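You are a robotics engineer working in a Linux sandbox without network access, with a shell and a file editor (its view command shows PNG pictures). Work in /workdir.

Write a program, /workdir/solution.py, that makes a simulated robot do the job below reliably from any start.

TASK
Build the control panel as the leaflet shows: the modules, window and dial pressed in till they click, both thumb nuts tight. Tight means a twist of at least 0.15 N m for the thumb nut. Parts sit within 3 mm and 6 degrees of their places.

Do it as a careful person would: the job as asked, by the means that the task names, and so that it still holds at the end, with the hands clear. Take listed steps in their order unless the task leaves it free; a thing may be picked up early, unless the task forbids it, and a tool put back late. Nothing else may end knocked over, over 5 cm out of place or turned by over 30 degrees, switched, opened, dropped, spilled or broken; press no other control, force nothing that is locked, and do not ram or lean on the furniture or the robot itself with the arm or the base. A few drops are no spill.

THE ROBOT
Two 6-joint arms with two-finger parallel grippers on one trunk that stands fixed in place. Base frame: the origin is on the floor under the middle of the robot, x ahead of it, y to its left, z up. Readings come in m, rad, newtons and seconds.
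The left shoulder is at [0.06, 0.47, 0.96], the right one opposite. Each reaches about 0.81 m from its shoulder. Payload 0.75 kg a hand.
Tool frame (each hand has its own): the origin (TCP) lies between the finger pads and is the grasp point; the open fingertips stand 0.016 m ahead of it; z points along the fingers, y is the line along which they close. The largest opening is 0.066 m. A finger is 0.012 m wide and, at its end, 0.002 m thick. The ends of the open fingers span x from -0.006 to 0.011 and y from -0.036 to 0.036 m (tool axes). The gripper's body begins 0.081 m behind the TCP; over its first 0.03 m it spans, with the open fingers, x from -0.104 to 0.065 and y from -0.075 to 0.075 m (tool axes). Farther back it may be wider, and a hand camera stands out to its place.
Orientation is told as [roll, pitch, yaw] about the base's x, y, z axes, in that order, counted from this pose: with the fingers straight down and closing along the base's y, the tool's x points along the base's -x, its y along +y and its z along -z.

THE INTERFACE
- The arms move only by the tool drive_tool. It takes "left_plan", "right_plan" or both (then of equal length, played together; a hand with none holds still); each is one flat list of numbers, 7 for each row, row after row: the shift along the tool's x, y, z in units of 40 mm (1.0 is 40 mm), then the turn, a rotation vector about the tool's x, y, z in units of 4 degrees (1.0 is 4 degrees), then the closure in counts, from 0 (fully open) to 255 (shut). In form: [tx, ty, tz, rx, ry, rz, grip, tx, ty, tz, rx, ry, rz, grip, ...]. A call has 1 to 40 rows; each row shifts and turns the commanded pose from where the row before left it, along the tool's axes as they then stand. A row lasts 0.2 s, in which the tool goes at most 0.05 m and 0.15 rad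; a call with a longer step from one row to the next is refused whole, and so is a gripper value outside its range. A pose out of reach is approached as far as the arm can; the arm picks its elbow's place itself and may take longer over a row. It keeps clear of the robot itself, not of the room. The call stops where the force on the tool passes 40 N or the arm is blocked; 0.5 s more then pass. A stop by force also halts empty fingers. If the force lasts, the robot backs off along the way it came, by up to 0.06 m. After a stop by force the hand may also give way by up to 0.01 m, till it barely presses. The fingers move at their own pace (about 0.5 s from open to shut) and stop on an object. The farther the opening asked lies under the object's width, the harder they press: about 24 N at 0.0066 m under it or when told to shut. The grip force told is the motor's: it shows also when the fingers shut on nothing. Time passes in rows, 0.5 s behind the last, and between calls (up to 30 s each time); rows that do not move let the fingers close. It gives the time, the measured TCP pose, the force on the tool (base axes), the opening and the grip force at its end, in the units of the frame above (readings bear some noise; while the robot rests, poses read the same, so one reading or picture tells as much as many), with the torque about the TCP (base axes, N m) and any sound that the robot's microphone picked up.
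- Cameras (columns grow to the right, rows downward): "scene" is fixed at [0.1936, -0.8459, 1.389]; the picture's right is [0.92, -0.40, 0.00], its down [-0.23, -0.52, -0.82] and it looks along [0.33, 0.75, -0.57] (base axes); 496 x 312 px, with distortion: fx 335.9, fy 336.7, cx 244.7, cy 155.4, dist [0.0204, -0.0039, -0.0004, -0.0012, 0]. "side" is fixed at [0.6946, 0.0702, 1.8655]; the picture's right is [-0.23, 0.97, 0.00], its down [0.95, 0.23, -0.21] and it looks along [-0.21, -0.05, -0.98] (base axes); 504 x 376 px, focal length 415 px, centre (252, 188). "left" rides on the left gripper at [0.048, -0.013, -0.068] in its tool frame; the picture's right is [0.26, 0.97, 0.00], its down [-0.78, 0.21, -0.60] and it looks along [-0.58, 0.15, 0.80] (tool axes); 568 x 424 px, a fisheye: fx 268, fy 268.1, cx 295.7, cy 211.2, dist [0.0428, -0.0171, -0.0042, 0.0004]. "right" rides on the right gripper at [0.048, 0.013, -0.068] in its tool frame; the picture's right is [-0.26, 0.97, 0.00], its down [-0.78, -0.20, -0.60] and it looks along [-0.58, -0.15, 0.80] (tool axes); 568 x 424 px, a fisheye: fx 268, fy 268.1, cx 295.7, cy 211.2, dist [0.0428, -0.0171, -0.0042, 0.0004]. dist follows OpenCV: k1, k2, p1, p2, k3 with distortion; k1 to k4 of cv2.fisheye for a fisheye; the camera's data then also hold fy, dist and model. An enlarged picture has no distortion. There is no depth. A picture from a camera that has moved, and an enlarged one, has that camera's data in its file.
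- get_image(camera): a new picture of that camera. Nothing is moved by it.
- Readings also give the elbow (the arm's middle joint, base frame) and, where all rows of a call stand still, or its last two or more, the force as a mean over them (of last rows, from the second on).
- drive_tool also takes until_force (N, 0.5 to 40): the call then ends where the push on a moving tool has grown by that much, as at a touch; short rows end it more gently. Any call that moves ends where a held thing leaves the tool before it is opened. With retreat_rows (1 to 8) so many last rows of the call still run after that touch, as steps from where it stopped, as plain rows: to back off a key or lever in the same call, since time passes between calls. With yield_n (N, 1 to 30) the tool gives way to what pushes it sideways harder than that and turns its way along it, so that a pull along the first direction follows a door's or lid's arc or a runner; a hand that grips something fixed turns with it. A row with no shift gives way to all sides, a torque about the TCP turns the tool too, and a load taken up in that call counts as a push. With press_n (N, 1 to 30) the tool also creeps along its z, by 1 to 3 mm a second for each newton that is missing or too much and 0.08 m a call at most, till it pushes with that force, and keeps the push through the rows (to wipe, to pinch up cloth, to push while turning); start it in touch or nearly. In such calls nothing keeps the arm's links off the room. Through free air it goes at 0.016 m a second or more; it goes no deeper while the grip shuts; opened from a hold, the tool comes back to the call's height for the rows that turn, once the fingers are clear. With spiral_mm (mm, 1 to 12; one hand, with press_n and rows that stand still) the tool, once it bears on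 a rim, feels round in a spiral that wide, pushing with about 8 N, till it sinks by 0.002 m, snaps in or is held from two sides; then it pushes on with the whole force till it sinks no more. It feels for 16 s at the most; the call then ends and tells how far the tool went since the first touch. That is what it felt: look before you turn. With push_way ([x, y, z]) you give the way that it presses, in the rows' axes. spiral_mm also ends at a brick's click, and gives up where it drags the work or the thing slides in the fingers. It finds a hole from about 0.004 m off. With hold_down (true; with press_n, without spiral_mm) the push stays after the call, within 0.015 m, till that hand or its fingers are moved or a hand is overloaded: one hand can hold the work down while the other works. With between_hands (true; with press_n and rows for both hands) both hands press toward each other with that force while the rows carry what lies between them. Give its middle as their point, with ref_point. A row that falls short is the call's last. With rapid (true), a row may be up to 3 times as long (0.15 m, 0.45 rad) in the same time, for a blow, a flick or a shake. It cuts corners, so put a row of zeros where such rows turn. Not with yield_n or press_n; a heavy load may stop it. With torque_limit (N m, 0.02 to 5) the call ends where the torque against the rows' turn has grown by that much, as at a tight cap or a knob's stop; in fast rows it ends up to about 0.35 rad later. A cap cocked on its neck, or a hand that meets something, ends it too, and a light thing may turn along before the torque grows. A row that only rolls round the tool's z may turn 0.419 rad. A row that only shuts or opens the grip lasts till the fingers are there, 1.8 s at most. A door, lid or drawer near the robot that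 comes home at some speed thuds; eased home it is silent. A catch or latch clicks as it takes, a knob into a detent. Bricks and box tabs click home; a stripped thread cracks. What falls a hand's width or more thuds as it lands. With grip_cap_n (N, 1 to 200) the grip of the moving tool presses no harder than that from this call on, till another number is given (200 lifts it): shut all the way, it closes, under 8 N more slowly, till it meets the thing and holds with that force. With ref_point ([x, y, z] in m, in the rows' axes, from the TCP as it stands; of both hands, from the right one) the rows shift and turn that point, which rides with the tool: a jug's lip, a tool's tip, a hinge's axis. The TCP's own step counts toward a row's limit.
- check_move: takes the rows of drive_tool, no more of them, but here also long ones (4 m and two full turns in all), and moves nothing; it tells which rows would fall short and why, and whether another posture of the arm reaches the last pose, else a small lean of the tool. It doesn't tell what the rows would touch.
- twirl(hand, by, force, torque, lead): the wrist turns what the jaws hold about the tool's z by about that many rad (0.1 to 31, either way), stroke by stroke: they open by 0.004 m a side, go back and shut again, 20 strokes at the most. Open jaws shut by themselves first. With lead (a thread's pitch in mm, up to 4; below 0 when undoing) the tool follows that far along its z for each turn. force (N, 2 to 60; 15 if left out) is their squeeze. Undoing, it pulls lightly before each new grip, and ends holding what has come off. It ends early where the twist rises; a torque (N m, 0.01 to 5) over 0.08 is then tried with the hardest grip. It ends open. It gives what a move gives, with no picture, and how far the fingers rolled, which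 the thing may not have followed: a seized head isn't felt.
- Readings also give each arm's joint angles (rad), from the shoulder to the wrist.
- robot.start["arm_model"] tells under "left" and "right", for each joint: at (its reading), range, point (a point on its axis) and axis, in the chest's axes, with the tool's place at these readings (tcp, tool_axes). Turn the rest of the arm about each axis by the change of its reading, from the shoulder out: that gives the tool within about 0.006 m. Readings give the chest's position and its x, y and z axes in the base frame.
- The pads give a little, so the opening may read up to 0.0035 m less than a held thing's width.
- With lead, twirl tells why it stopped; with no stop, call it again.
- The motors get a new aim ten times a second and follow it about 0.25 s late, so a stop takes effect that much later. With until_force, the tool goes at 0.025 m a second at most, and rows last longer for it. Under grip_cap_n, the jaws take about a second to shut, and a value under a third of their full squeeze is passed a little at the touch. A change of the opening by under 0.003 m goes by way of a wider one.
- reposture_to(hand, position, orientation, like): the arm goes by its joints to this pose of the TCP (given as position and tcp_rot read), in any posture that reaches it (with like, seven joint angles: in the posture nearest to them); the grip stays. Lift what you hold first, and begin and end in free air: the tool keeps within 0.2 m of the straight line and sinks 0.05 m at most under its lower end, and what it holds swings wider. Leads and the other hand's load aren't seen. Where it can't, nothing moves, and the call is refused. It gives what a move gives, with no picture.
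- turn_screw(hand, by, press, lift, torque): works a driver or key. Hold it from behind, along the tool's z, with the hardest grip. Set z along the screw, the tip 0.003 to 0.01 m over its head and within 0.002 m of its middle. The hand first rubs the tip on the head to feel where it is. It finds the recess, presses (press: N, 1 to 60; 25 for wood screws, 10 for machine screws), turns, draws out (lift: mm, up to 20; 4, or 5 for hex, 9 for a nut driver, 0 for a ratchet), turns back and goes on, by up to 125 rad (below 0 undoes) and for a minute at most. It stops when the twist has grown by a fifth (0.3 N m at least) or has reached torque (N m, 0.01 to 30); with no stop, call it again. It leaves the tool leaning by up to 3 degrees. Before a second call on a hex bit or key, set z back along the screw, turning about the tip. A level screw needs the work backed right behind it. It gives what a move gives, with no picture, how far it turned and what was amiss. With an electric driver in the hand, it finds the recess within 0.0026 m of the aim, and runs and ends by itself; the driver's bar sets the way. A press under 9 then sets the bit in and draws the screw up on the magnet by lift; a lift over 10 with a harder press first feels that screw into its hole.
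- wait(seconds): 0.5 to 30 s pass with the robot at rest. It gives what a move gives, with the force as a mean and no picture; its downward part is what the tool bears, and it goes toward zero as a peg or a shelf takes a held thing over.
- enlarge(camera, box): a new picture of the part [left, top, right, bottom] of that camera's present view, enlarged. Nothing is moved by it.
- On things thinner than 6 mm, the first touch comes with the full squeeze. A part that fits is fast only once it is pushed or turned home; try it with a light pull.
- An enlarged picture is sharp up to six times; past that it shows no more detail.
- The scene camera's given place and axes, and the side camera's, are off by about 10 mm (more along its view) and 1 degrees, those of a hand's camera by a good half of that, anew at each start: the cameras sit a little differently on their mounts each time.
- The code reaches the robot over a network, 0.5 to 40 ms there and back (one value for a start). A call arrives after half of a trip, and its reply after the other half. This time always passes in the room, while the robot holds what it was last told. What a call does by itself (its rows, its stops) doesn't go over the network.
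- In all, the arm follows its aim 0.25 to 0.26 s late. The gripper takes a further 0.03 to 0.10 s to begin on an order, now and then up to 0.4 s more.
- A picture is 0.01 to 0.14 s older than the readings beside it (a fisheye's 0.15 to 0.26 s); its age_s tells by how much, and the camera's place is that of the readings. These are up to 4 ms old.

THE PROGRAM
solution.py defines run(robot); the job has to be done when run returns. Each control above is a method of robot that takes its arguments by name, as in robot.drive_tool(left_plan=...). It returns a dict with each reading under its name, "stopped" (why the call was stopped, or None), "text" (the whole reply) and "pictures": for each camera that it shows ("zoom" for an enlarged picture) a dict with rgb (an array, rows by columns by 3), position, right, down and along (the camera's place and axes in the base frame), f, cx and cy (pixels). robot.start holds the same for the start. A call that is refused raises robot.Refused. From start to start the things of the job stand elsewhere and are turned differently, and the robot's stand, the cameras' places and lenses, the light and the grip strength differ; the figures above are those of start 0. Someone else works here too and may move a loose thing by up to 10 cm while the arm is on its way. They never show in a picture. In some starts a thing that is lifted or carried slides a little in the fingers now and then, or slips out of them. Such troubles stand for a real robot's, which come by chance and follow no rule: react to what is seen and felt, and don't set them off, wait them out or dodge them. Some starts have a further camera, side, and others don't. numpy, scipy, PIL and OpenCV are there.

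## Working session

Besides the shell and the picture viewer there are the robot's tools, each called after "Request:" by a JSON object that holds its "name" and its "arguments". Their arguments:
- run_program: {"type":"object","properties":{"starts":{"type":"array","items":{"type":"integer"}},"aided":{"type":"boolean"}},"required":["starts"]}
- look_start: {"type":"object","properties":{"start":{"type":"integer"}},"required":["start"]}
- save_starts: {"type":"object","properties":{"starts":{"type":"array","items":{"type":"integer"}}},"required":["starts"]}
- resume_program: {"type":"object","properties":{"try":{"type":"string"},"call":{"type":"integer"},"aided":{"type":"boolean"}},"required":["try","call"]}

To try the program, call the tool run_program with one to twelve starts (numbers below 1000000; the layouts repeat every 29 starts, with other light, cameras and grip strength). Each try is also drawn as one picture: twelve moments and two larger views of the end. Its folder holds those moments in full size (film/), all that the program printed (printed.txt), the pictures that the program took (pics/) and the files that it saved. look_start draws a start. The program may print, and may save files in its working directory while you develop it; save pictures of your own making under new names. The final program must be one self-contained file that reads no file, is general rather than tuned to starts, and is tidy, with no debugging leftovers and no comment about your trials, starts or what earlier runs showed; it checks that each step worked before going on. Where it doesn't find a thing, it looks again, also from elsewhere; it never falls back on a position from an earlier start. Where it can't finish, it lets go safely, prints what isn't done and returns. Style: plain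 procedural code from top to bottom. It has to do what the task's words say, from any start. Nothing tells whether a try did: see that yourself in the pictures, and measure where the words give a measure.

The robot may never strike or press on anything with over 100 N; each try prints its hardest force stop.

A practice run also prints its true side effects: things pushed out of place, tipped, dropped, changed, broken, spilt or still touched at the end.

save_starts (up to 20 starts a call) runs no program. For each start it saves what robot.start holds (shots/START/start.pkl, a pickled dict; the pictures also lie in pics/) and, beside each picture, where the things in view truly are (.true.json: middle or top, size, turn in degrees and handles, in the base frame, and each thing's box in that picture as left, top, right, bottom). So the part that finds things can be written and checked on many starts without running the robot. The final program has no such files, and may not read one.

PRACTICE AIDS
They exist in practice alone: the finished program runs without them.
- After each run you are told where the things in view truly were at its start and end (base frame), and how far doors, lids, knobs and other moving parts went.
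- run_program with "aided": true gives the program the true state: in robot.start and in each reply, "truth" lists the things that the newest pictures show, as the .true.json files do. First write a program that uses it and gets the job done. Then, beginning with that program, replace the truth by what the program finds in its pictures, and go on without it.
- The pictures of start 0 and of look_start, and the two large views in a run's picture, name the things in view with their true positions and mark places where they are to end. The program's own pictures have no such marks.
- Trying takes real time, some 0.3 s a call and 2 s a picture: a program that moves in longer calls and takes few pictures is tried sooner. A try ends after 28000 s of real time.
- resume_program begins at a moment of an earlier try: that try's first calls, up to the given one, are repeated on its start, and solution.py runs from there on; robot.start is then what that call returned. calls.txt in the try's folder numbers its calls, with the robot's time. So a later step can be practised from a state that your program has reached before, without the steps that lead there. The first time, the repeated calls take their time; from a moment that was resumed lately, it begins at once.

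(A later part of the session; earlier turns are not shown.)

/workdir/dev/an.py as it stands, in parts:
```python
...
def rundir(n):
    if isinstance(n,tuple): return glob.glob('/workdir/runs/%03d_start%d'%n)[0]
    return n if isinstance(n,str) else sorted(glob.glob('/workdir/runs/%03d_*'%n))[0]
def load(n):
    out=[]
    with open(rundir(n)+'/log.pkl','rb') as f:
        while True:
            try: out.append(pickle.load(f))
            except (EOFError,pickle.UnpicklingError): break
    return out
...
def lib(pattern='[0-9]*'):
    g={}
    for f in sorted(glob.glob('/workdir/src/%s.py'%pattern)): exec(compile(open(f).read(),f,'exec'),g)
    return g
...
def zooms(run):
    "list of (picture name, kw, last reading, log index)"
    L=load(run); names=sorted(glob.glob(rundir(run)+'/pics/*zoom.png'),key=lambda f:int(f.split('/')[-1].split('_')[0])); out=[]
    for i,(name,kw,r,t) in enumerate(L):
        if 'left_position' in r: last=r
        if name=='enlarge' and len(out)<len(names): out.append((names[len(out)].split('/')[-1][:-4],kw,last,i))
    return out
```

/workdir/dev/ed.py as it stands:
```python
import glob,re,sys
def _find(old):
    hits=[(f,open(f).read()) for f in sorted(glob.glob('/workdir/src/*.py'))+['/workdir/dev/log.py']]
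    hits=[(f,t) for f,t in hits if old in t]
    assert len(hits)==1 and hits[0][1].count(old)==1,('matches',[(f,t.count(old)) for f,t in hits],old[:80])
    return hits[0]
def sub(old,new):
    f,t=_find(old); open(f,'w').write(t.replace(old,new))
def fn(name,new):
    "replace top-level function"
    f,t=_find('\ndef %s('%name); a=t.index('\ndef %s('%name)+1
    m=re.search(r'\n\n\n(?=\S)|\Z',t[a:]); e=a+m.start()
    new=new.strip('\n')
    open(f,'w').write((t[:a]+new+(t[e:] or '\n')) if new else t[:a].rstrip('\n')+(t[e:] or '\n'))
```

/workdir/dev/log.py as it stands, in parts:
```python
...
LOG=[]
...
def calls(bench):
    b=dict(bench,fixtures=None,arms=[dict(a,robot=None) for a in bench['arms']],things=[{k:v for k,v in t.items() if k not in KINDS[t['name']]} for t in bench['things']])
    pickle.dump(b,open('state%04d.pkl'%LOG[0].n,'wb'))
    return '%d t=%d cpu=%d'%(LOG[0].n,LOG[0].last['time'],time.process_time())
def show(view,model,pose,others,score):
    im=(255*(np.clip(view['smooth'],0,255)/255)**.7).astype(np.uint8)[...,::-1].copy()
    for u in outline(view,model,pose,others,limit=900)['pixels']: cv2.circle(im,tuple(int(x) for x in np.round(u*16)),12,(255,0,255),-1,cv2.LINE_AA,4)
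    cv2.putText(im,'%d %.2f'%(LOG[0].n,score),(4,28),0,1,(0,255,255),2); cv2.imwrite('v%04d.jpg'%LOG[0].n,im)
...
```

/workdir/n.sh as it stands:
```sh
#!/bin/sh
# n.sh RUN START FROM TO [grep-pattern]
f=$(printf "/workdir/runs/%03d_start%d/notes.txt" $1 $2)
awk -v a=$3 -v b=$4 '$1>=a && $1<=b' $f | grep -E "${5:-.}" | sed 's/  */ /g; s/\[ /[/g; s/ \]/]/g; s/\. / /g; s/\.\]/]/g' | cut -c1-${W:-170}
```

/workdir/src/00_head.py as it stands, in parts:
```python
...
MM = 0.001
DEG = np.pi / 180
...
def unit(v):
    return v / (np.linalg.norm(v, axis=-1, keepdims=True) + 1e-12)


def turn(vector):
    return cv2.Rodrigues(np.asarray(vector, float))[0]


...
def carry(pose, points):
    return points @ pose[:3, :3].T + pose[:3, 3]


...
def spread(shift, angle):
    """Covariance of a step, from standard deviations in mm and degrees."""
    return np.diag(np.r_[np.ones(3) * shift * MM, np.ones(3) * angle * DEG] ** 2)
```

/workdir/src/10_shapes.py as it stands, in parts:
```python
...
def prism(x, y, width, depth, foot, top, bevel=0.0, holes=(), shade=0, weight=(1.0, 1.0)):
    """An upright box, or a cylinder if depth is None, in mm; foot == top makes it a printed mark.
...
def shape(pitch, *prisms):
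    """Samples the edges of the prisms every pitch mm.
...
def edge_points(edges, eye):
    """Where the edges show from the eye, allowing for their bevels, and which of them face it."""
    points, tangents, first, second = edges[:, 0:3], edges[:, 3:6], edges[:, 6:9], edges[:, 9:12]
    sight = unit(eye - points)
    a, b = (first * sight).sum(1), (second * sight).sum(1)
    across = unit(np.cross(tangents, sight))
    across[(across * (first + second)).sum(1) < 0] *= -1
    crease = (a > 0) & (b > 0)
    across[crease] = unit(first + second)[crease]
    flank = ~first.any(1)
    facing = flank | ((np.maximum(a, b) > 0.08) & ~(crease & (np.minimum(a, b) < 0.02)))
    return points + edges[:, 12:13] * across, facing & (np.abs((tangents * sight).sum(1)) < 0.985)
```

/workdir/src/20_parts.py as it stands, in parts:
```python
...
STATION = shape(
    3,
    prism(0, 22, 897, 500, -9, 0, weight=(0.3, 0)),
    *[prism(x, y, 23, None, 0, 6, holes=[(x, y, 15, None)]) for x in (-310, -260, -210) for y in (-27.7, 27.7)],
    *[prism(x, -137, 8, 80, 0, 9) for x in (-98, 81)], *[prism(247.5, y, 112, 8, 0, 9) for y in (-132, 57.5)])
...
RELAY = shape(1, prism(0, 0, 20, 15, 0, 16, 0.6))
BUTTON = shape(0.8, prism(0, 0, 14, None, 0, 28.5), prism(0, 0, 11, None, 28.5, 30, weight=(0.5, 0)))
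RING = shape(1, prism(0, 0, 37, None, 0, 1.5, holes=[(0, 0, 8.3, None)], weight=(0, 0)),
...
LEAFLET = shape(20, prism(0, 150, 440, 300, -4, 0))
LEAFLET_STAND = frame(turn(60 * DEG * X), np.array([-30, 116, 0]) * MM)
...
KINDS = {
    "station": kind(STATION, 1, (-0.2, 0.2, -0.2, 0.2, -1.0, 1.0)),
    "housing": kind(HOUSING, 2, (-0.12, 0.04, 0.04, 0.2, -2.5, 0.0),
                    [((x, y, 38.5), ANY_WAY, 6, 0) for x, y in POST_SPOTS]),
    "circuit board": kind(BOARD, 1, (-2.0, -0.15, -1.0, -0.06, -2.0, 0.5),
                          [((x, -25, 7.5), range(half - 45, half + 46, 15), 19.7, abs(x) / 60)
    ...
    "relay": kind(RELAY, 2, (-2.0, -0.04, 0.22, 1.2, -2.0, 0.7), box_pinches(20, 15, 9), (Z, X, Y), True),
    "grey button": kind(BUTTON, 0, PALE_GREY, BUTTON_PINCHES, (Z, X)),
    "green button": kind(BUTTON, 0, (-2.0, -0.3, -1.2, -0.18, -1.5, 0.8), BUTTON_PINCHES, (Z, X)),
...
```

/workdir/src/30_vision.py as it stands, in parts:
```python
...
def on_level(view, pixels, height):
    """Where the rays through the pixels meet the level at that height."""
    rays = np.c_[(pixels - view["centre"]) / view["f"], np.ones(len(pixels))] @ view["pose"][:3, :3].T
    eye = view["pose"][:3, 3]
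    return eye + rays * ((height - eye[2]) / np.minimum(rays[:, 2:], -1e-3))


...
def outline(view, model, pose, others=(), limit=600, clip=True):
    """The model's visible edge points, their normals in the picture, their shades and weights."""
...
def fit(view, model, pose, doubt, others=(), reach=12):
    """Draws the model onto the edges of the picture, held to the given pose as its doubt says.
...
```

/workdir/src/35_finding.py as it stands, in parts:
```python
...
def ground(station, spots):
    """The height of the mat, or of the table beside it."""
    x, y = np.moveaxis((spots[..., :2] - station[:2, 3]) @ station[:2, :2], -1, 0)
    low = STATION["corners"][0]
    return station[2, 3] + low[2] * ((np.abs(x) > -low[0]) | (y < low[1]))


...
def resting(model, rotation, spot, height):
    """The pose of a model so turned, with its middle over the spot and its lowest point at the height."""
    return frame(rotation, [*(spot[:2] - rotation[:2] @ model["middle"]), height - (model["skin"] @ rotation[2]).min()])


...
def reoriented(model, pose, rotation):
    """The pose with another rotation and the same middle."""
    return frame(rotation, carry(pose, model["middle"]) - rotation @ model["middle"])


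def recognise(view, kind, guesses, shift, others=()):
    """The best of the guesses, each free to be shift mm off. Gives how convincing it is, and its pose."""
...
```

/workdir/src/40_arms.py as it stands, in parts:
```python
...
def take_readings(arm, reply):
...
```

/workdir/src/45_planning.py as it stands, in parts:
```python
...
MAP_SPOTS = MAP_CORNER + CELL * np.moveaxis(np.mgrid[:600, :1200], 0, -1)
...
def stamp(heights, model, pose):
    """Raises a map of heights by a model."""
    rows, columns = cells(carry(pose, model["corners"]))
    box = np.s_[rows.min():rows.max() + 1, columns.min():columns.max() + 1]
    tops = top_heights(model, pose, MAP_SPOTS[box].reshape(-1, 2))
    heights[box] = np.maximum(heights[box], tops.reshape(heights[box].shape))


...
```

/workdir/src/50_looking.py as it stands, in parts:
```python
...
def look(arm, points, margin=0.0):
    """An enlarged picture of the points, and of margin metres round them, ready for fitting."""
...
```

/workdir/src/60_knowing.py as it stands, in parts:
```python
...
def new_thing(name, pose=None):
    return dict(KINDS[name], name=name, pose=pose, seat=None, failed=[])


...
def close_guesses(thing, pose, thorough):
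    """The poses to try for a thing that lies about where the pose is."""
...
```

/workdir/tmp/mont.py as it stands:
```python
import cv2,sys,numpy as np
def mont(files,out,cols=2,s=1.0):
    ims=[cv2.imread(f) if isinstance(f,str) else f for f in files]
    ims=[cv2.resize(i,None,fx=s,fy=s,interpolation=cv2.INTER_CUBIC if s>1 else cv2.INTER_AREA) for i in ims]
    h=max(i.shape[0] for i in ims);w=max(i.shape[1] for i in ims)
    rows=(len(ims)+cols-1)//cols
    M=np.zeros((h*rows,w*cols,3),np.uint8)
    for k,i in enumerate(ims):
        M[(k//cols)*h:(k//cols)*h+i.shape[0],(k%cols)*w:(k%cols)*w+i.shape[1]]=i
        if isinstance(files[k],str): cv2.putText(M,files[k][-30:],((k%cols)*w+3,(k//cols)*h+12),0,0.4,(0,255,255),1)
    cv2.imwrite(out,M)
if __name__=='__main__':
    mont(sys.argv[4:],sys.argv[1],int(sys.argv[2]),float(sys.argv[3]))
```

View /workdir/runs/019_start3/film/11_116s.png

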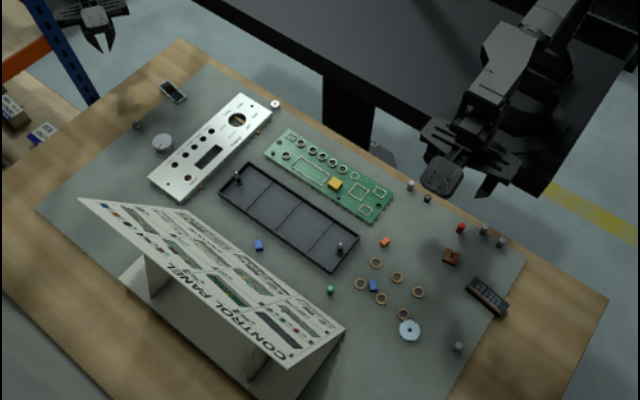

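```bash
cd /workdir && ls shots | tr '\n' ' '; ls shots/3/pics; python3 - <<'E'
import cv2,numpy as np,glob
ims=[]
for s in range(0,24):
    f=glob.glob('shots/%d/pics/*scene.png'%s)[0]; im=cv2.imread(f); im=(255*(im/255)**.7).astype(np.uint8); im=cv2.resize(im,(400,252),interpolation=cv2.INTER_AREA); cv2.putText(im,str(s),(4,24),0,.8,(0,255,255),2); ims.append(im)
cv2.imwrite('tmp/a.png',np.vstack([np.hstack(ims[i:i+4]) for i in range(0,16,4)]))
E
```

```text
0 1 10 11 12 13 14 15 16 17 18 19 2 20 21 22 23 24 25 26 27 28 3 4 5 6 7 8 9 000_left.json
000_left.png
000_left.true.json
000_right.json
000_right.png
000_right.true.json
000_scene.json
000_scene.png
000_scene.true.json
000_side.json
000_side.png
000_side.true.json
```

View /workdir/tmp/a.png

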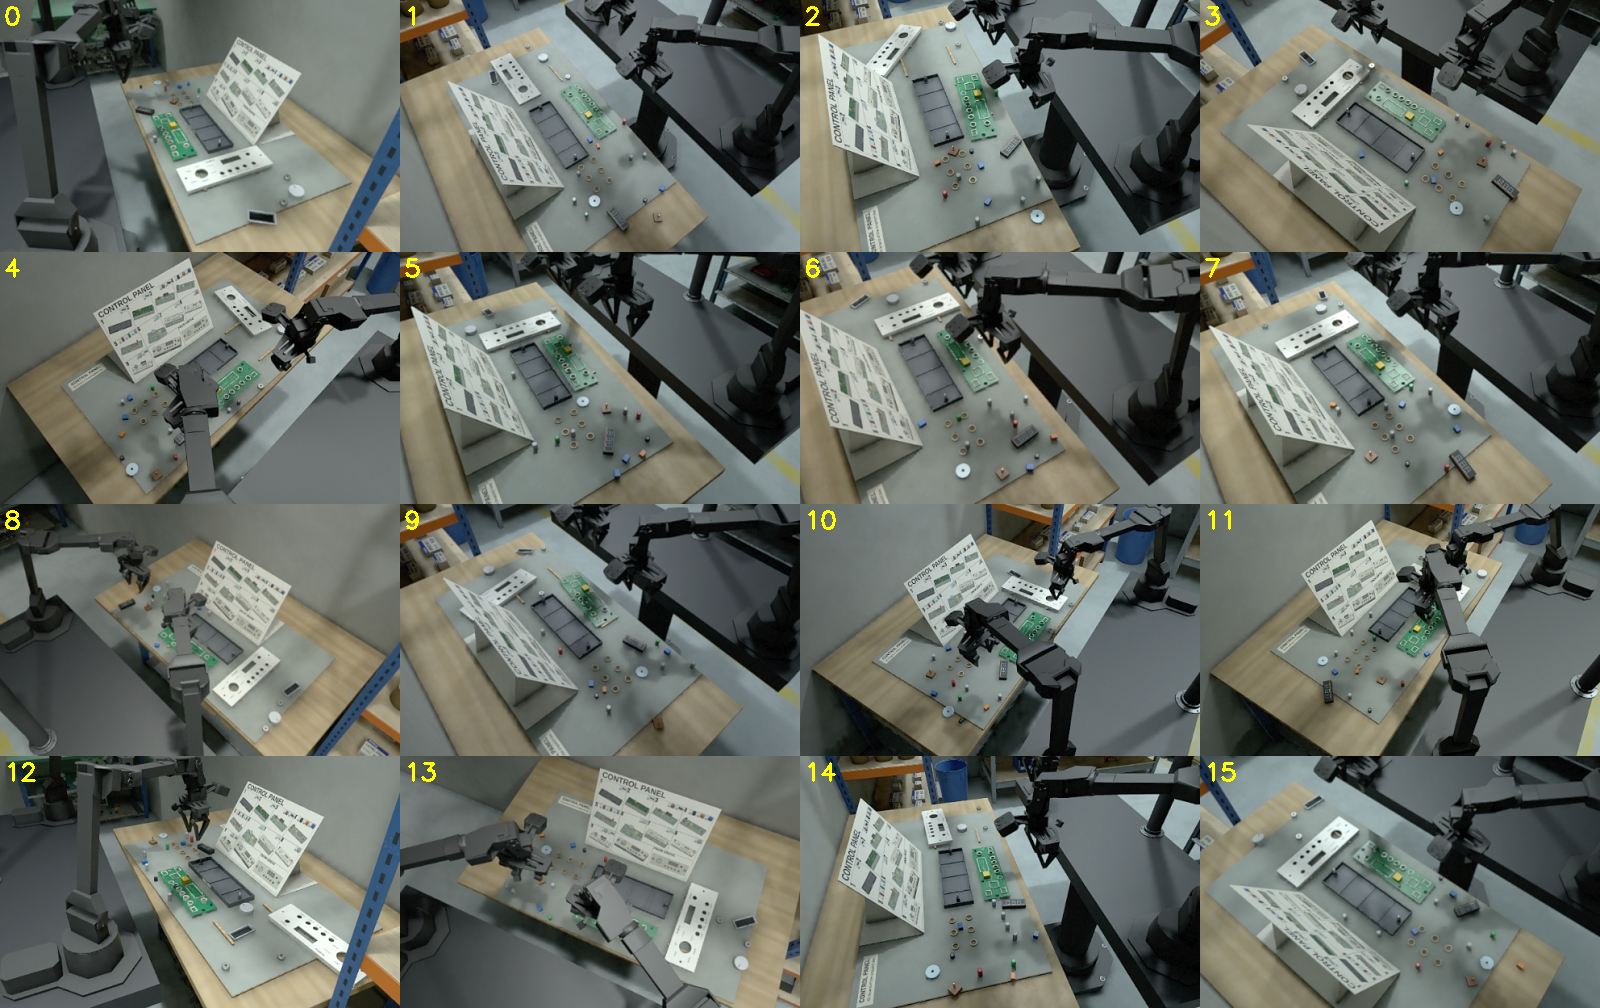

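```bash
cd /workdir && python3 - <<'E'
import cv2,numpy as np,glob,json,pickle
G=np.stack(np.mgrid[-.7:.8:.01,-1.3:-.4:.01,.76:1.5:.02],-1); sh=G.shape[:3]; P=G.reshape(-1,3)
B=np.zeros(len(P));O=B.copy();N=B.copy()
for s in range(29):
    if s in(1,21): continue
    r=pickle.load(open('shots/%d/start.pkl'%s,'rb')); T=json.load(open('shots/%d/pics/000_scene.true.json'%s)); T=T if isinstance(T,list) else T.get('things',list(T.values())[0])
    H=[t for t in T if t['name']=='panel housing']
    if not H: continue
    h=np.array(H[0].get('centre',H[0].get('middle')))*[1,1,0]
    for c in('scene','side'):
        if c not in r['pictures']: continue
        p=r['pictures'][c]; im=np.log(p['rgb']+8.); d=(P+h-p['position'])@np.array([p['right'],p['down'],p['along']]).T
        u=(d[:,:2]/np.maximum(d[:,2:],1e-3)*p['f']+[p['cx'],p['cy']]); ok=(d[:,2]>.05)&(u>0).all(1)&(u[:,0]<im.shape[1]-1)&(u[:,1]<im.shape[0]-1); u=u[ok].astype(int)
        b=cv2.dilate((im[...,2]-im[...,0]>.45).astype(np.uint8),np.ones((9,9)));o=cv2.dilate((im[...,0]-im[...,1]>.5).astype(np.uint8),np.ones((9,9)))
        N[ok]+=1;B[ok]+=b[u[:,1],u[:,0]];O[ok]+=o[u[:,1],u[:,0]]
B,O,N=[a.reshape(sh) for a in(B,O,N)]
S=B.sum(2)/(N.sum(2)+60)
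for i in np.argsort(-S,axis=None)[:12]: i=np.unravel_index(i,S.shape); print(G[i][0,:2].round(2),S[i].round(2),end='; ')
S=O.sum(1)/(N.sum(1)+100); print()
for i in np.argsort(-S,axis=None)[:6]: i=np.unravel_index(i,S.shape); print(G[i[0],0,i[1]][[0,2]].round(2),S[i].round(2),end='; ')
for r in('018_start3/state0068','018_start6/state0091'):
    b=pickle.load(open('runs/%s.pkl'%r,'rb')); print(b['station'][:3,3],b['things'][0]['pose'][:3,3])
E
python3 - <<'E'
import sys; sys.path.insert(0,'/workdir/dev')
from an import *
L=load((18,3)); k=0; ims=[]
for n,(c,kw,r,_) in enumerate(L):
    if c=='enlarge' and kw['camera']=='right': print(n,np.round(r['pictures']['zoom']['position'],2),end=';')
import os; print(sorted(os.listdir(rundir((18,3))+'/pics'))[:6])
E
```

```text
[ 0.03 -0.63] 0.74; [ 0.03 -0.64] 0.74; [ 0.02 -0.63] 0.73; [ 0.03 -0.65] 0.71; [ 0.02 -0.62] 0.71; [ 0.03 -0.62] 0.69; [ 0.04 -0.63] 0.69; [ 0.04 -0.62] 0.69; [ 0.02 -0.64] 0.69; [ 0.04 -0.64] 0.67; [ 0.02 -0.65] 0.67; [ 0.04 -0.65] 0.67; 
[0.36 0.94] 0.25; [0.35 0.94] 0.25; [0.36 0.96] 0.25; [0.32 0.96] 0.25; [0.34 0.96] 0.25; [0.35 0.96] 0.25; [0.53031556 0.21046628 0.74746526] [0.52718088 0.20858035 0.74683115]
[ 0.49247173 -0.04619343  0.74887104] [ 0.48940972 -0.04582067  0.74768665]
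3 [ 0.31 -0.02  1.05];4 [ 0.31 -0.02  1.05];6 [0.3  0.02 0.94];8 [0.26 0.07 0.91];10 [0.24 0.13 0.88];12 [0.34 0.13 0.96];14 [0.35 0.05 0.9 ];16 [ 0.37 -0.01  0.9 ];18 [0.4  0.02 0.91];55 [ 0.32 -0.04  1.03];57 [ 0.43 -0.09  1.01];59 [ 0.33 -0.21  1.04];61 [ 0.48 -0.23  1.03];['000_left.json', '000_left.png', '000_right.json', '000_right.png', '000_scene.json', '000_scene.png']
```

```bash
cd /workdir
./n.sh 18 6 597 1900 "examine (grey|green|red|thumb)|hold" | awk '{printf "%s:%s:%s:", $1,substr($3,1,5),$6; for(i=1;i<NF;i++) if($i=="tilt") printf "%d",$(i+1); printf " "}' | cut -c1-1800; cat v.py; python3 v.py 18 6 S260 599 601 618 628 630 642 652 747 749 866 1155 1157 1306 1308 1620 1622 1734 1736 1728 1483
```

```text
599:grey:0.77:178 601:grey:0.80:178 607:grey:0.78:178 609:grey:0.82:178 618:0.84:-0.2: 620:0.81:-1.5: 628:grey:0.56:97 630:grey:0.53:82 632:grey:0.51:103 638:grey:0.45:78 640:grey:0.57:84 642:grey:0.73:87 650:grey:0.43:101 652:grey:0.66:104 654:grey:0.59:97 660:grey:0.56:85 662:grey:0.72:101 664:grey:0.61:95 666:grey:0.44:161 668:grey:0.50:179 670:grey:0.37:95 697:grey:0.52:75 699:grey:0.63:97 701:grey:0.61:95 703:grey:0.50:179 705:grey:0.50:179 707:grey:0.50:179 735:grey:0.49:179 737:grey:0.50:179 739:grey:0.50:179 741:grey:0.48:179 743:grey:0.50:179 745:grey:0.38:167 748:grey:0.77:178 750:grey:0.68:178 759:0.93:-1.3: 761:0.68:-2.6: 761:0.87:-1.3: 769:grey:0.28:94 771:grey:0.28:102 773:grey:0.27:54 779:grey:0.47:90 781:grey:0.60:86 783:grey:0.72:92 785:grey:0.48:78 787:grey:0.58:85 789:grey:0.47:74 815:grey:0.54:100 817:grey:0.65:101 819:grey:0.63:94 821:grey:0.50:179 823:grey:0.50:179 825:grey:0.50:179 854:grey:0.47:90 856:grey:0.68:106 858:grey:0.75:90 860:grey:0.46:2 862:grey:0.49:178 864:grey:0.47:178 866:grey:0.28:100 868:grey:0.28:105 870:grey:0.25:89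 876:grey:0.46:92 878:grey:0.62:86 880:grey:0.74:92 882:grey:0.56:76 884:grey:0.54:72 886:grey:0.68:92 912:grey:0.52:100 914:grey:0.77:99 916:grey:0.60:99 918:grey:0.50:179 920:grey:0.50:179 922:grey:0.50:179 951:grey:0.53:67 953:grey:0.61:87 955:grey:0.74:93 964:0.67:-7.9: 964:0.44:6.6: 976:grey:0.68:82 978:grey:0.54:90 980:grey:0.75:88 986:grey:0.72:89 988:grey:0.72:88 990:grey:0.82:88 1003:grey:0.55:87 1005:grey:0.67:88 1007:grey:0.78:87 1017:0.62:-2.3: 1017:0.59:-2.3: 1019:0.72:0.5: 1027:grey:0.65:93 1029:grey:0.71:85 1035:grey:0.65:89 1037:grey:0.69:87 1039:grey:0.76:88 1048:0.17:-1.5: 1048:0.46:26.5: 1050:0.46:4.6: 1050:0.46:2.3: 1058:grey:0.37:100 1060:grey:0.48:90 1062:grey:0.47:65 1068:grey:0.71:90 1070:grey
# v.py RUN START n1 n2 ... : contact sheet of overlays
import sys,cv2,numpy as np
r,s=map(int,sys.argv[1:3]); ims=[]; S=330
for a in sys.argv[3:]:
    if a[0]=='S': S=int(a[1:]); continue
    if a[0]=='s': s=int(a[1:]); continue
    if a[0]=='r': r=int(a[1:]); continue
    im=cv2.imread('/workdir/runs/%03d_start%d/v%04d.jpg'%(r,s,int(a))); k=S/max(im.shape[:2]); im=cv2.resize(im,(int(im.shape[1]*k),int(im.shape[0]*k)),interpolation=cv2.INTER_AREA); ims.append(np.pad(im,((0,S-im.shape[0]),(0,S-im.shape[1]),(0,0))))
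c=min(len(ims),1400//S); ims+=[ims[0]*0]*(-len(ims)%c); cv2.imwrite('/workdir/tmp/a.png',np.vstack([np.hstack(ims[i:i+c]) for i in range(0,len(ims),c)]))[ WARN:0@0.032] global loadsave.cpp:275 findDecoder imread_('/workdir/runs/018_start6/v0747.jpg'): can't open/read file: check file path/integrity
Traceback (most recent call last):
  File "/workdir/v.py", line 8, in <module>
    im=cv2.imread('/workdir/runs/%03d_start%d/v%04d.jpg'%(r,s,int(a))); k=S/max(im.shape[:2]); im=cv2.resize(im,(int(im.shape[1]*k),int(im.shape[0]*k)),interpolation=cv2.INTER_AREA); ims.append(np.pad(im,((0,S-im.shape[0]),(0,S-im.shape[1]),(0,0))))
                                                                                ^^^^^^^^
AttributeError: 'NoneType' object has no attribute 'shape'
```

View /workdir/tmp/a.png

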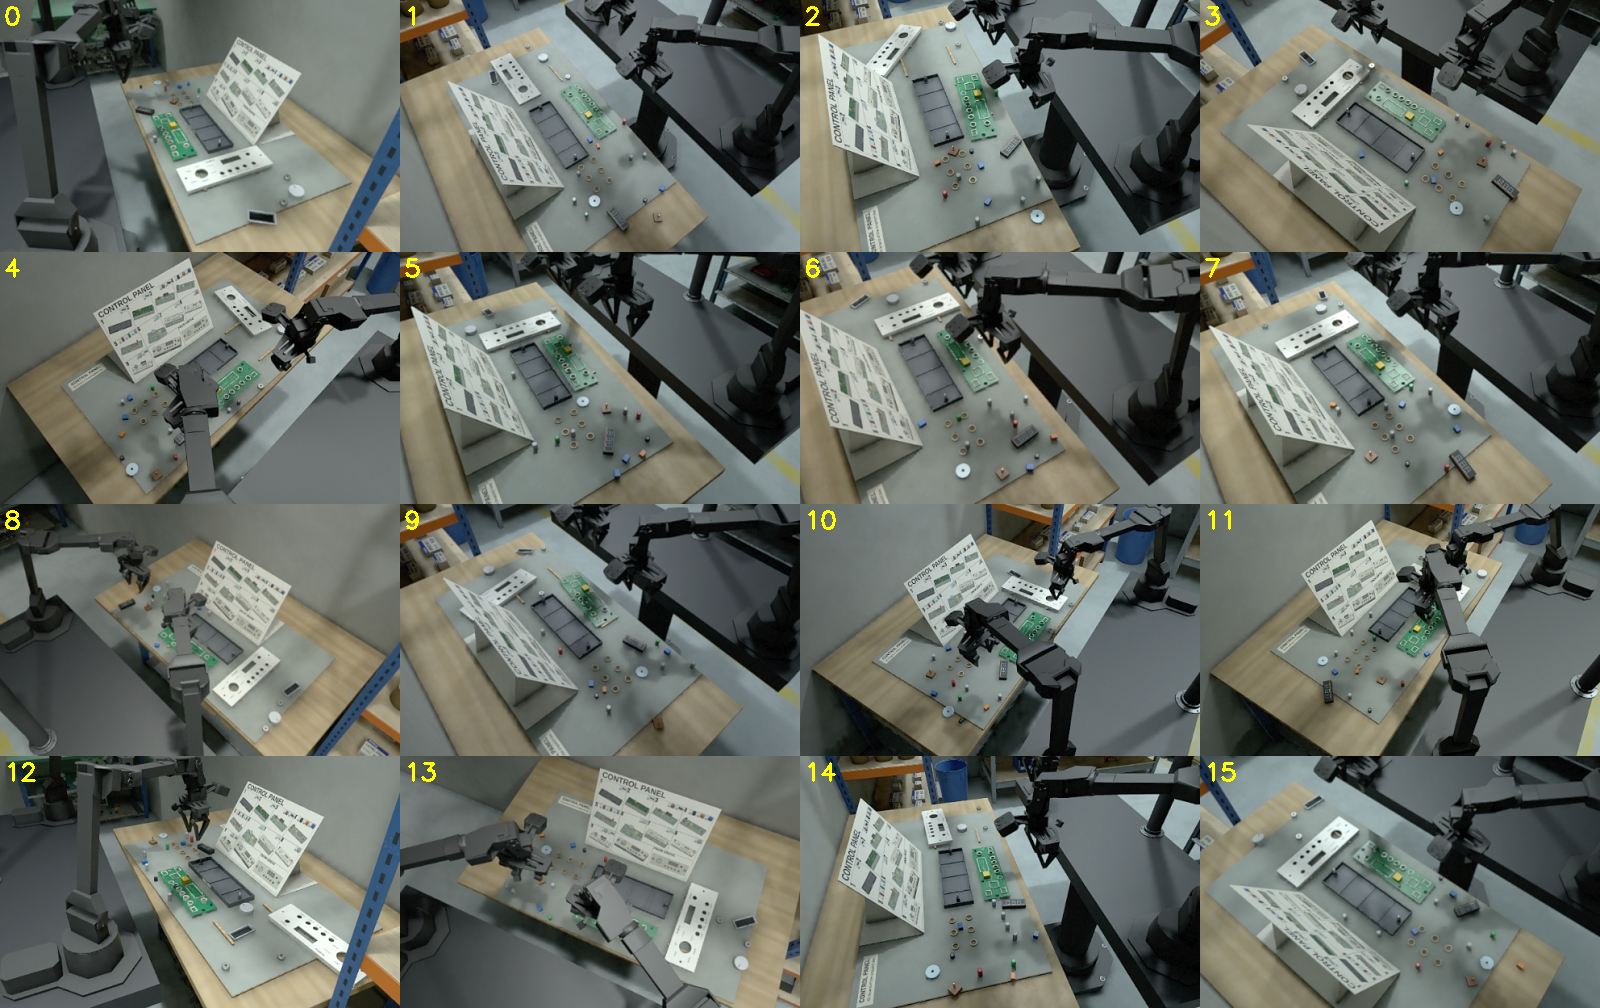

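```bash
cd /workdir && cat > v.py <<'E'
# v.py RUN START n1 n2 ... : contact sheet of overlays (S size, s start, r run, c crop%)
import sys,cv2,os,numpy as np
r,s=map(int,sys.argv[1:3]); ims=[]; S=330; C=100; cv2.imwrite('/workdir/tmp/a.png',np.zeros((8,8)))
for a in sys.argv[3:]:
    if a[0]=='S': S=int(a[1:]); continue
    if a[0]=='s': s=int(a[1:]); continue
    if a[0]=='r': r=int(a[1:]); continue
    if a[0]=='c': C=int(a[1:]); continue
    f=[f for f in ['/workdir/runs/%03d_start%d/v%04d.jpg'%(r,s,int(a)+d) for d in (0,1,-1,2,-2,3,4,5)] if os.path.exists(f)]
    if not f: continue
    im=cv2.imread(f[0]); h,w=im.shape[:2]; i,j=h*(100-C)//200,w*(100-C)//200; im=im[i:h-i,j:w-j]
    k=S/max(im.shape[:2]); im=cv2.resize(im,(int(im.shape[1]*k),int(im.shape[0]*k)),interpolation=cv2.INTER_AREA)
    if C<100: cv2.putText(im,f[0][-8:-4],(2,12),0,.45,(0,255,255),1)
    ims.append(np.pad(im,((0,S-im.shape[0]),(0,S-im.shape[1]),(0,0))))
c=min(len(ims),1400//S); ims+=[ims[0]*0]*(-len(ims)%c); cv2.imwrite('/workdir/tmp/a.png',np.vstack([np.hstack(ims[i:i+c]) for i in range(0,len(ims),c)]))
E
python3 v.py 18 6 S230 c55 599 601 618 628 630 642 652 748 703 866 1155 1157 1306 1620 1622 1734 1736 1483 1190 1220 1250 1340 1370 1400 2>/dev/null
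```

```text
(no output)
```

View /workdir/tmp/a.png

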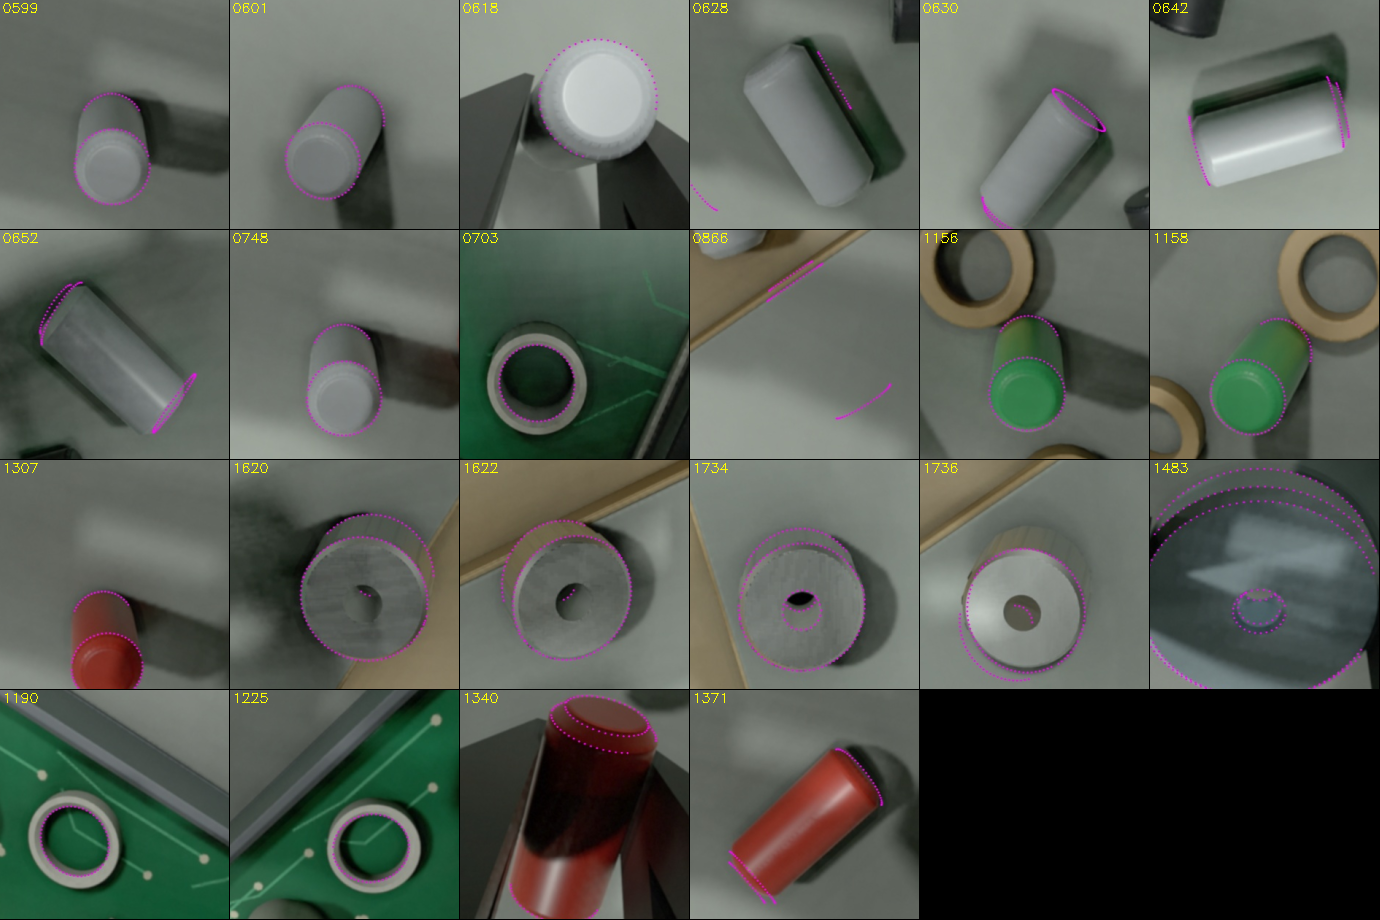

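```bash
cd /workdir && cat >> dev/an.py <<'E'
_L={}
def callpic(run,n):
    "the enlarged picture of call n"
    if run not in _L: _L[run]=load(run)
    L=_L[run]; assert L[n][0]=='enlarge'; k=sum(c[0]=='enlarge' for c in L[:n])
    f=sorted(glob.glob(rundir(run)+'/pics/*_zoom.png'),key=lambda f:int(f.split('/')[-1].split('_')[0]))[k]
    return dict(L[n][2]['pictures']['zoom'],rgb=cv2.imread(f)[...,::-1].copy())
E
python3 - <<'E'
import sys; sys.path.insert(0,'/workdir/dev')
from an import *
ims=[]
for n in (642,1371,783,858,990,1007,1039,1728):
    im=callpic((18,6),n)['rgb'][...,::-1]; h,w=im.shape[:2]; im=im[h//2-h//4:h//2+h//4,w//2-h//4:w//2+h//4]; ims.append(cv2.resize((255*(im/im.max())**.7).astype(np.uint8),(340,340),interpolation=cv2.INTER_CUBIC))
cv2.imwrite('tmp/a.png',np.vstack([np.hstack(ims[:4]),np.hstack(ims[4:])]))
E
```

```text
(no output)
```

View /workdir/tmp/a.png

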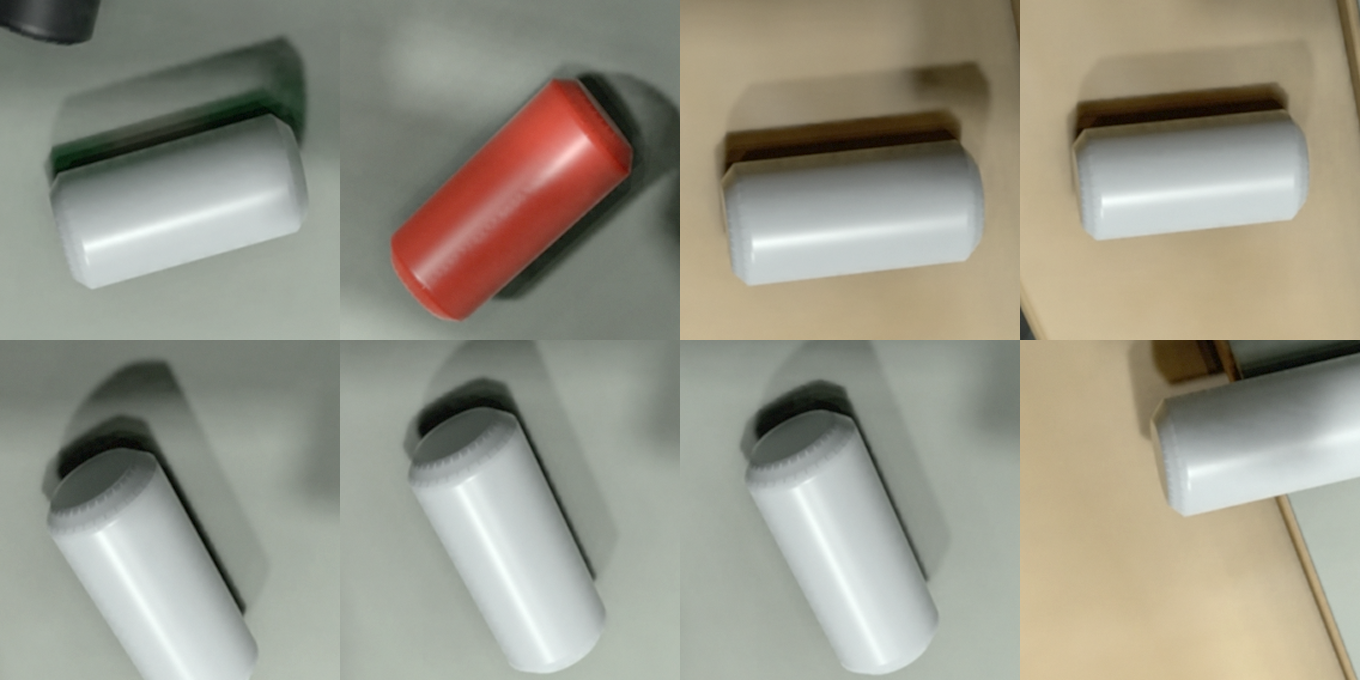

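```bash
cd /workdir/dev && python3 - <<'E'
from ed import *
sub('''    flank = ~first.any(1)
''','''    flank = ~first.any(1)
    outward = (eye - points[flank]) * [1, 1, 0]
    across[flank] = unit(across[flank] + outward * edges[flank, 12:13] / ((outward ** 2).sum(1, keepdims=True) + 1e-9))
''')
sub('''BUTTON = shape(0.8, prism(0, 0, 14, None, 0, 28.5), prism(0, 0, 11, None, 28.5, 30, weight=(0.5, 0)))''',
'''BUTTON = shape(0.8, prism(0, 0, 14, None, 1.5, 28.5),
               *[prism(0, 0, 11, None, foot, foot + 1.5, weight=(0.3 * top, 0.3 - 0.3 * top))
                 for top, foot in enumerate((0, 28.5))])''')
t=open('../src/20_parts.py').read().replace('BUTTON_PINCHES, (Z, X))','BUTTON_PINCHES, (Z, X), True)'); open('../src/20_parts.py','w').write(t)
sub('''def show(view,model,pose,others,score):
''','''def show(view,model,pose,others,score):
    pickle.dump((LOG[0].n,[k for k in KINDS if KINDS[k]['model'] is model],pose,[([k for k in KINDS if KINDS[k]['model'] is m][0],p) for m,p in others],score),open('shown.pkl','ab'))
''')
E
cat > rp.py <<'E'
# replay helpers: from rp import * ; view(run,n), state(run,n), draw(), sheet()
import sys; sys.path.insert(0,'/workdir/dev')
import an,glob,pickle,types
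from an import callpic,rundir,load
globals().update(an.lib()); U=np.repeat([MM,DEG],3); np.set_printoptions(precision=1,suppress=True,linewidth=200)
G=fit.__globals__; G['note']=lambda *a:None; G['show']=lambda *a:None; G['U']=U
def state(run,n):
    fs=sorted(glob.glob(rundir(run)+'/state*.pkl')); f=([fs[0]]+[f for f in fs if int(f[-8:-4])<=n])[-1]; b=pickle.load(open(f,'rb'))
    b['things']=[dict(KINDS[t['name']],**t) for t in b['things']]; return b
def full(b):
    K=b['station']; F=b['fixtures']=ground(K,MAP_SPOTS).astype(np.float32); stamp(F,STATION,K); stamp(F,LEAFLET,K@LEAFLET_STAND); return b
def view_of(run,n):
    p=callpic(run,n); L=an._L[run]; name=L[n][1]['camera']; a=[a for a in state(run,n)['arms'] if a['name']==name][0]
    r=[c[2] for c in L[:n] if 'left_position' in c[2]][-1]; a.setdefault('sounds',[]); take_readings(a,r)
    a['robot']=types.SimpleNamespace(enlarge=lambda **k:{'pictures':{'zoom':p}}); v=look(a,[.5,0,.75],.1); v['target']=on_level(v,v['centre'][None],.757)[0]; v['arm']=a; return v
def shown(run):
    o={}
    with open(rundir(run)+'/shown.pkl','rb') as f:
        while True:
            try: n,k,p,ot,s=pickle.load(f); o[n]=(k,p,[(KINDS[a]['model'],b) for a,b in ot],s)
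            except EOFError: return o
IM=[]
def draw(v,model,pose,text='',others=(),crop=100):
    im=(255*(np.clip(v['smooth'],0,255)/255)**.7).astype(np.uint8)[...,::-1].copy()
    if model:
        for u in outline(v,model,pose,others,limit=900)['pixels']: cv2.circle(im,tuple(int(x) for x in np.round(u*16)),12,(255,0,255),-1,cv2.LINE_AA,4)
    h,w=im.shape[:2]; i,j=h*(100-crop)//200,w*(100-crop)//200; IM.append((im[i:h-i,j:w-j],text))
def sheet(S=230):
    ims=[]
    for im,t in IM:
        k=S/max(im.shape[:2]); im=cv2.resize(im,(int(im.shape[1]*k),int(im.shape[0]*k)),interpolation=cv2.INTER_AREA); cv2.putText(im,t,(2,12),0,.45,(0,255,255),1); ims.append(np.pad(im,((0,S-im.shape[0]),(0,S-im.shape[1]),(0,0))))
    c=min(len(ims),1400//S); ims+=[ims[0]*0]*(-len(ims)%c); cv2.imwrite('/workdir/tmp/a.png',np.vstack([np.hstack(ims[i:i+c]) for i in range(0,len(ims),c)]))
E
python3 - <<'E'
from rp import *
R=(18,6)
def btn(a,b): return shape(0.8, prism(0,0,14,None,a,30-b),prism(0,0,14-2*a,None,0,a,weight=(0,1)),prism(0,0,14-2*b,None,30-b,30,weight=(1,0)))
for n,name in [(599,'grey button'),(748,'grey button'),(630,'grey button'),(642,'grey button'),(652,'grey button'),(783,'grey button'),(1007,'grey button'),(1371,'red button'),(1156,'green button'),(185,'buzzer'),(206,'buzzer'),(208,'buzzer'),(229,'buzzer'),(233,'buzzer'),(1620,'thumb nut'),(1622,'thumb nut'),(1734,'thumb nut'),(1736,'thumb nut')]:
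    v=view_of(R,n); t=new_thing(name); p=resting(t['model'],np.eye(3),v['target'],.748)
    s,f=recognise(v,t,close_guesses(t,p,False),12); g=fit(v,t['model'],reoriented(t['model'],f,f[:3,:3]@turn(np.pi*X)),spread(2,4))
    print(n,name,'%.2f flipped %.2f'%(s,g['share']),'tilt %.0f'%(np.arccos(f[2,2])/DEG),'foot %.1f'%(carry(f,t['model']['skin'])[:,2].min()/MM-748),[(a,b,round(float(fit(v,btn(a,b),f,spread(2,4))['share']),2)) for a,b in((1.5,1.5),(1.5,2),(2,1.5),(1,1.5),(1.5,1))] if 'button' in name else '')
    draw(v,t['model'],f,str(n),crop=55)
sheet()
E
```

```text
599 grey button 0.00 flipped 0.00 tilt 0 foot 0.0 [(1.5, 1.5, 0.0), (1.5, 2, 0.0), (2, 1.5, 0.0), (1, 1.5, 0.0), (1.5, 1, 0.0)]
748 grey button 0.00 flipped 0.00 tilt 0 foot 0.0 [(1.5, 1.5, 0.0), (1.5, 2, 0.0), (2, 1.5, 0.0), (1, 1.5, 0.0), (1.5, 1, 0.0)]
630 grey button 0.00 flipped 0.00 tilt 0 foot 0.0 [(1.5, 1.5, 0.0), (1.5, 2, 0.0), (2, 1.5, 0.0), (1, 1.5, 0.0), (1.5, 1, 0.0)]
642 grey button 0.00 flipped 0.00 tilt 0 foot 0.0 [(1.5, 1.5, 0.0), (1.5, 2, 0.0), (2, 1.5, 0.0), (1, 1.5, 0.0), (1.5, 1, 0.0)]
652 grey button 0.00 flipped 0.00 tilt 0 foot 0.0 [(1.5, 1.5, 0.0), (1.5, 2, 0.0), (2, 1.5, 0.0), (1, 1.5, 0.0), (1.5, 1, 0.0)]
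783 grey button 0.00 flipped 0.00 tilt 90 foot 6.8 [(1.5, 1.5, 0.0), (1.5, 2, 0.0), (2, 1.5, 0.0), (1, 1.5, 0.0), (1.5, 1, 0.0)]
1007 grey button 0.00 flipped 0.00 tilt 0 foot 0.0 [(1.5, 1.5, 0.0), (1.5, 2, 0.0), (2, 1.5, 0.0), (1, 1.5, 0.0), (1.5, 1, 0.0)]
1371 red button 0.00 flipped 0.00 tilt 0 foot 0.0 [(1.5, 1.5, 0.0), (1.5, 2, 0.0), (2, 1.5, 0.0), (1, 1.5, 0.0), (1.5, 1, 0.0)]
1156 green button 0.27 flipped 0.54 tilt 76 foot 2.0 [(1.5, 1.5, 0.51), (1.5, 2, 0.48), (2, 1.5, 0.51), (1, 1.5, 0.51), (1.5, 1, 0.53)]
185 buzzer 0.00 flipped 0.00 tilt 0 foot 0.0 
206 buzzer 0.00 flipped 0.00 tilt 0 foot 0.0 
208 buzzer 0.00 flipped 0.00 tilt 0 foot 0.0 
229 buzzer 0.00 flipped 0.00 tilt 0 foot 0.0 
233 buzzer 0.00 flipped 0.00 tilt 0 foot 0.0 
1620 thumb nut 0.00 flipped 0.00 tilt 0 foot 0.0 
1622 thumb nut 0.00 flipped 0.00 tilt 0 foot 0.0 
1734 thumb nut 0.00 flipped 0.00 tilt 0 foot 0.0 
1736 thumb nut 0.00 flipped 0.00 tilt 0 foot 0.0 
```

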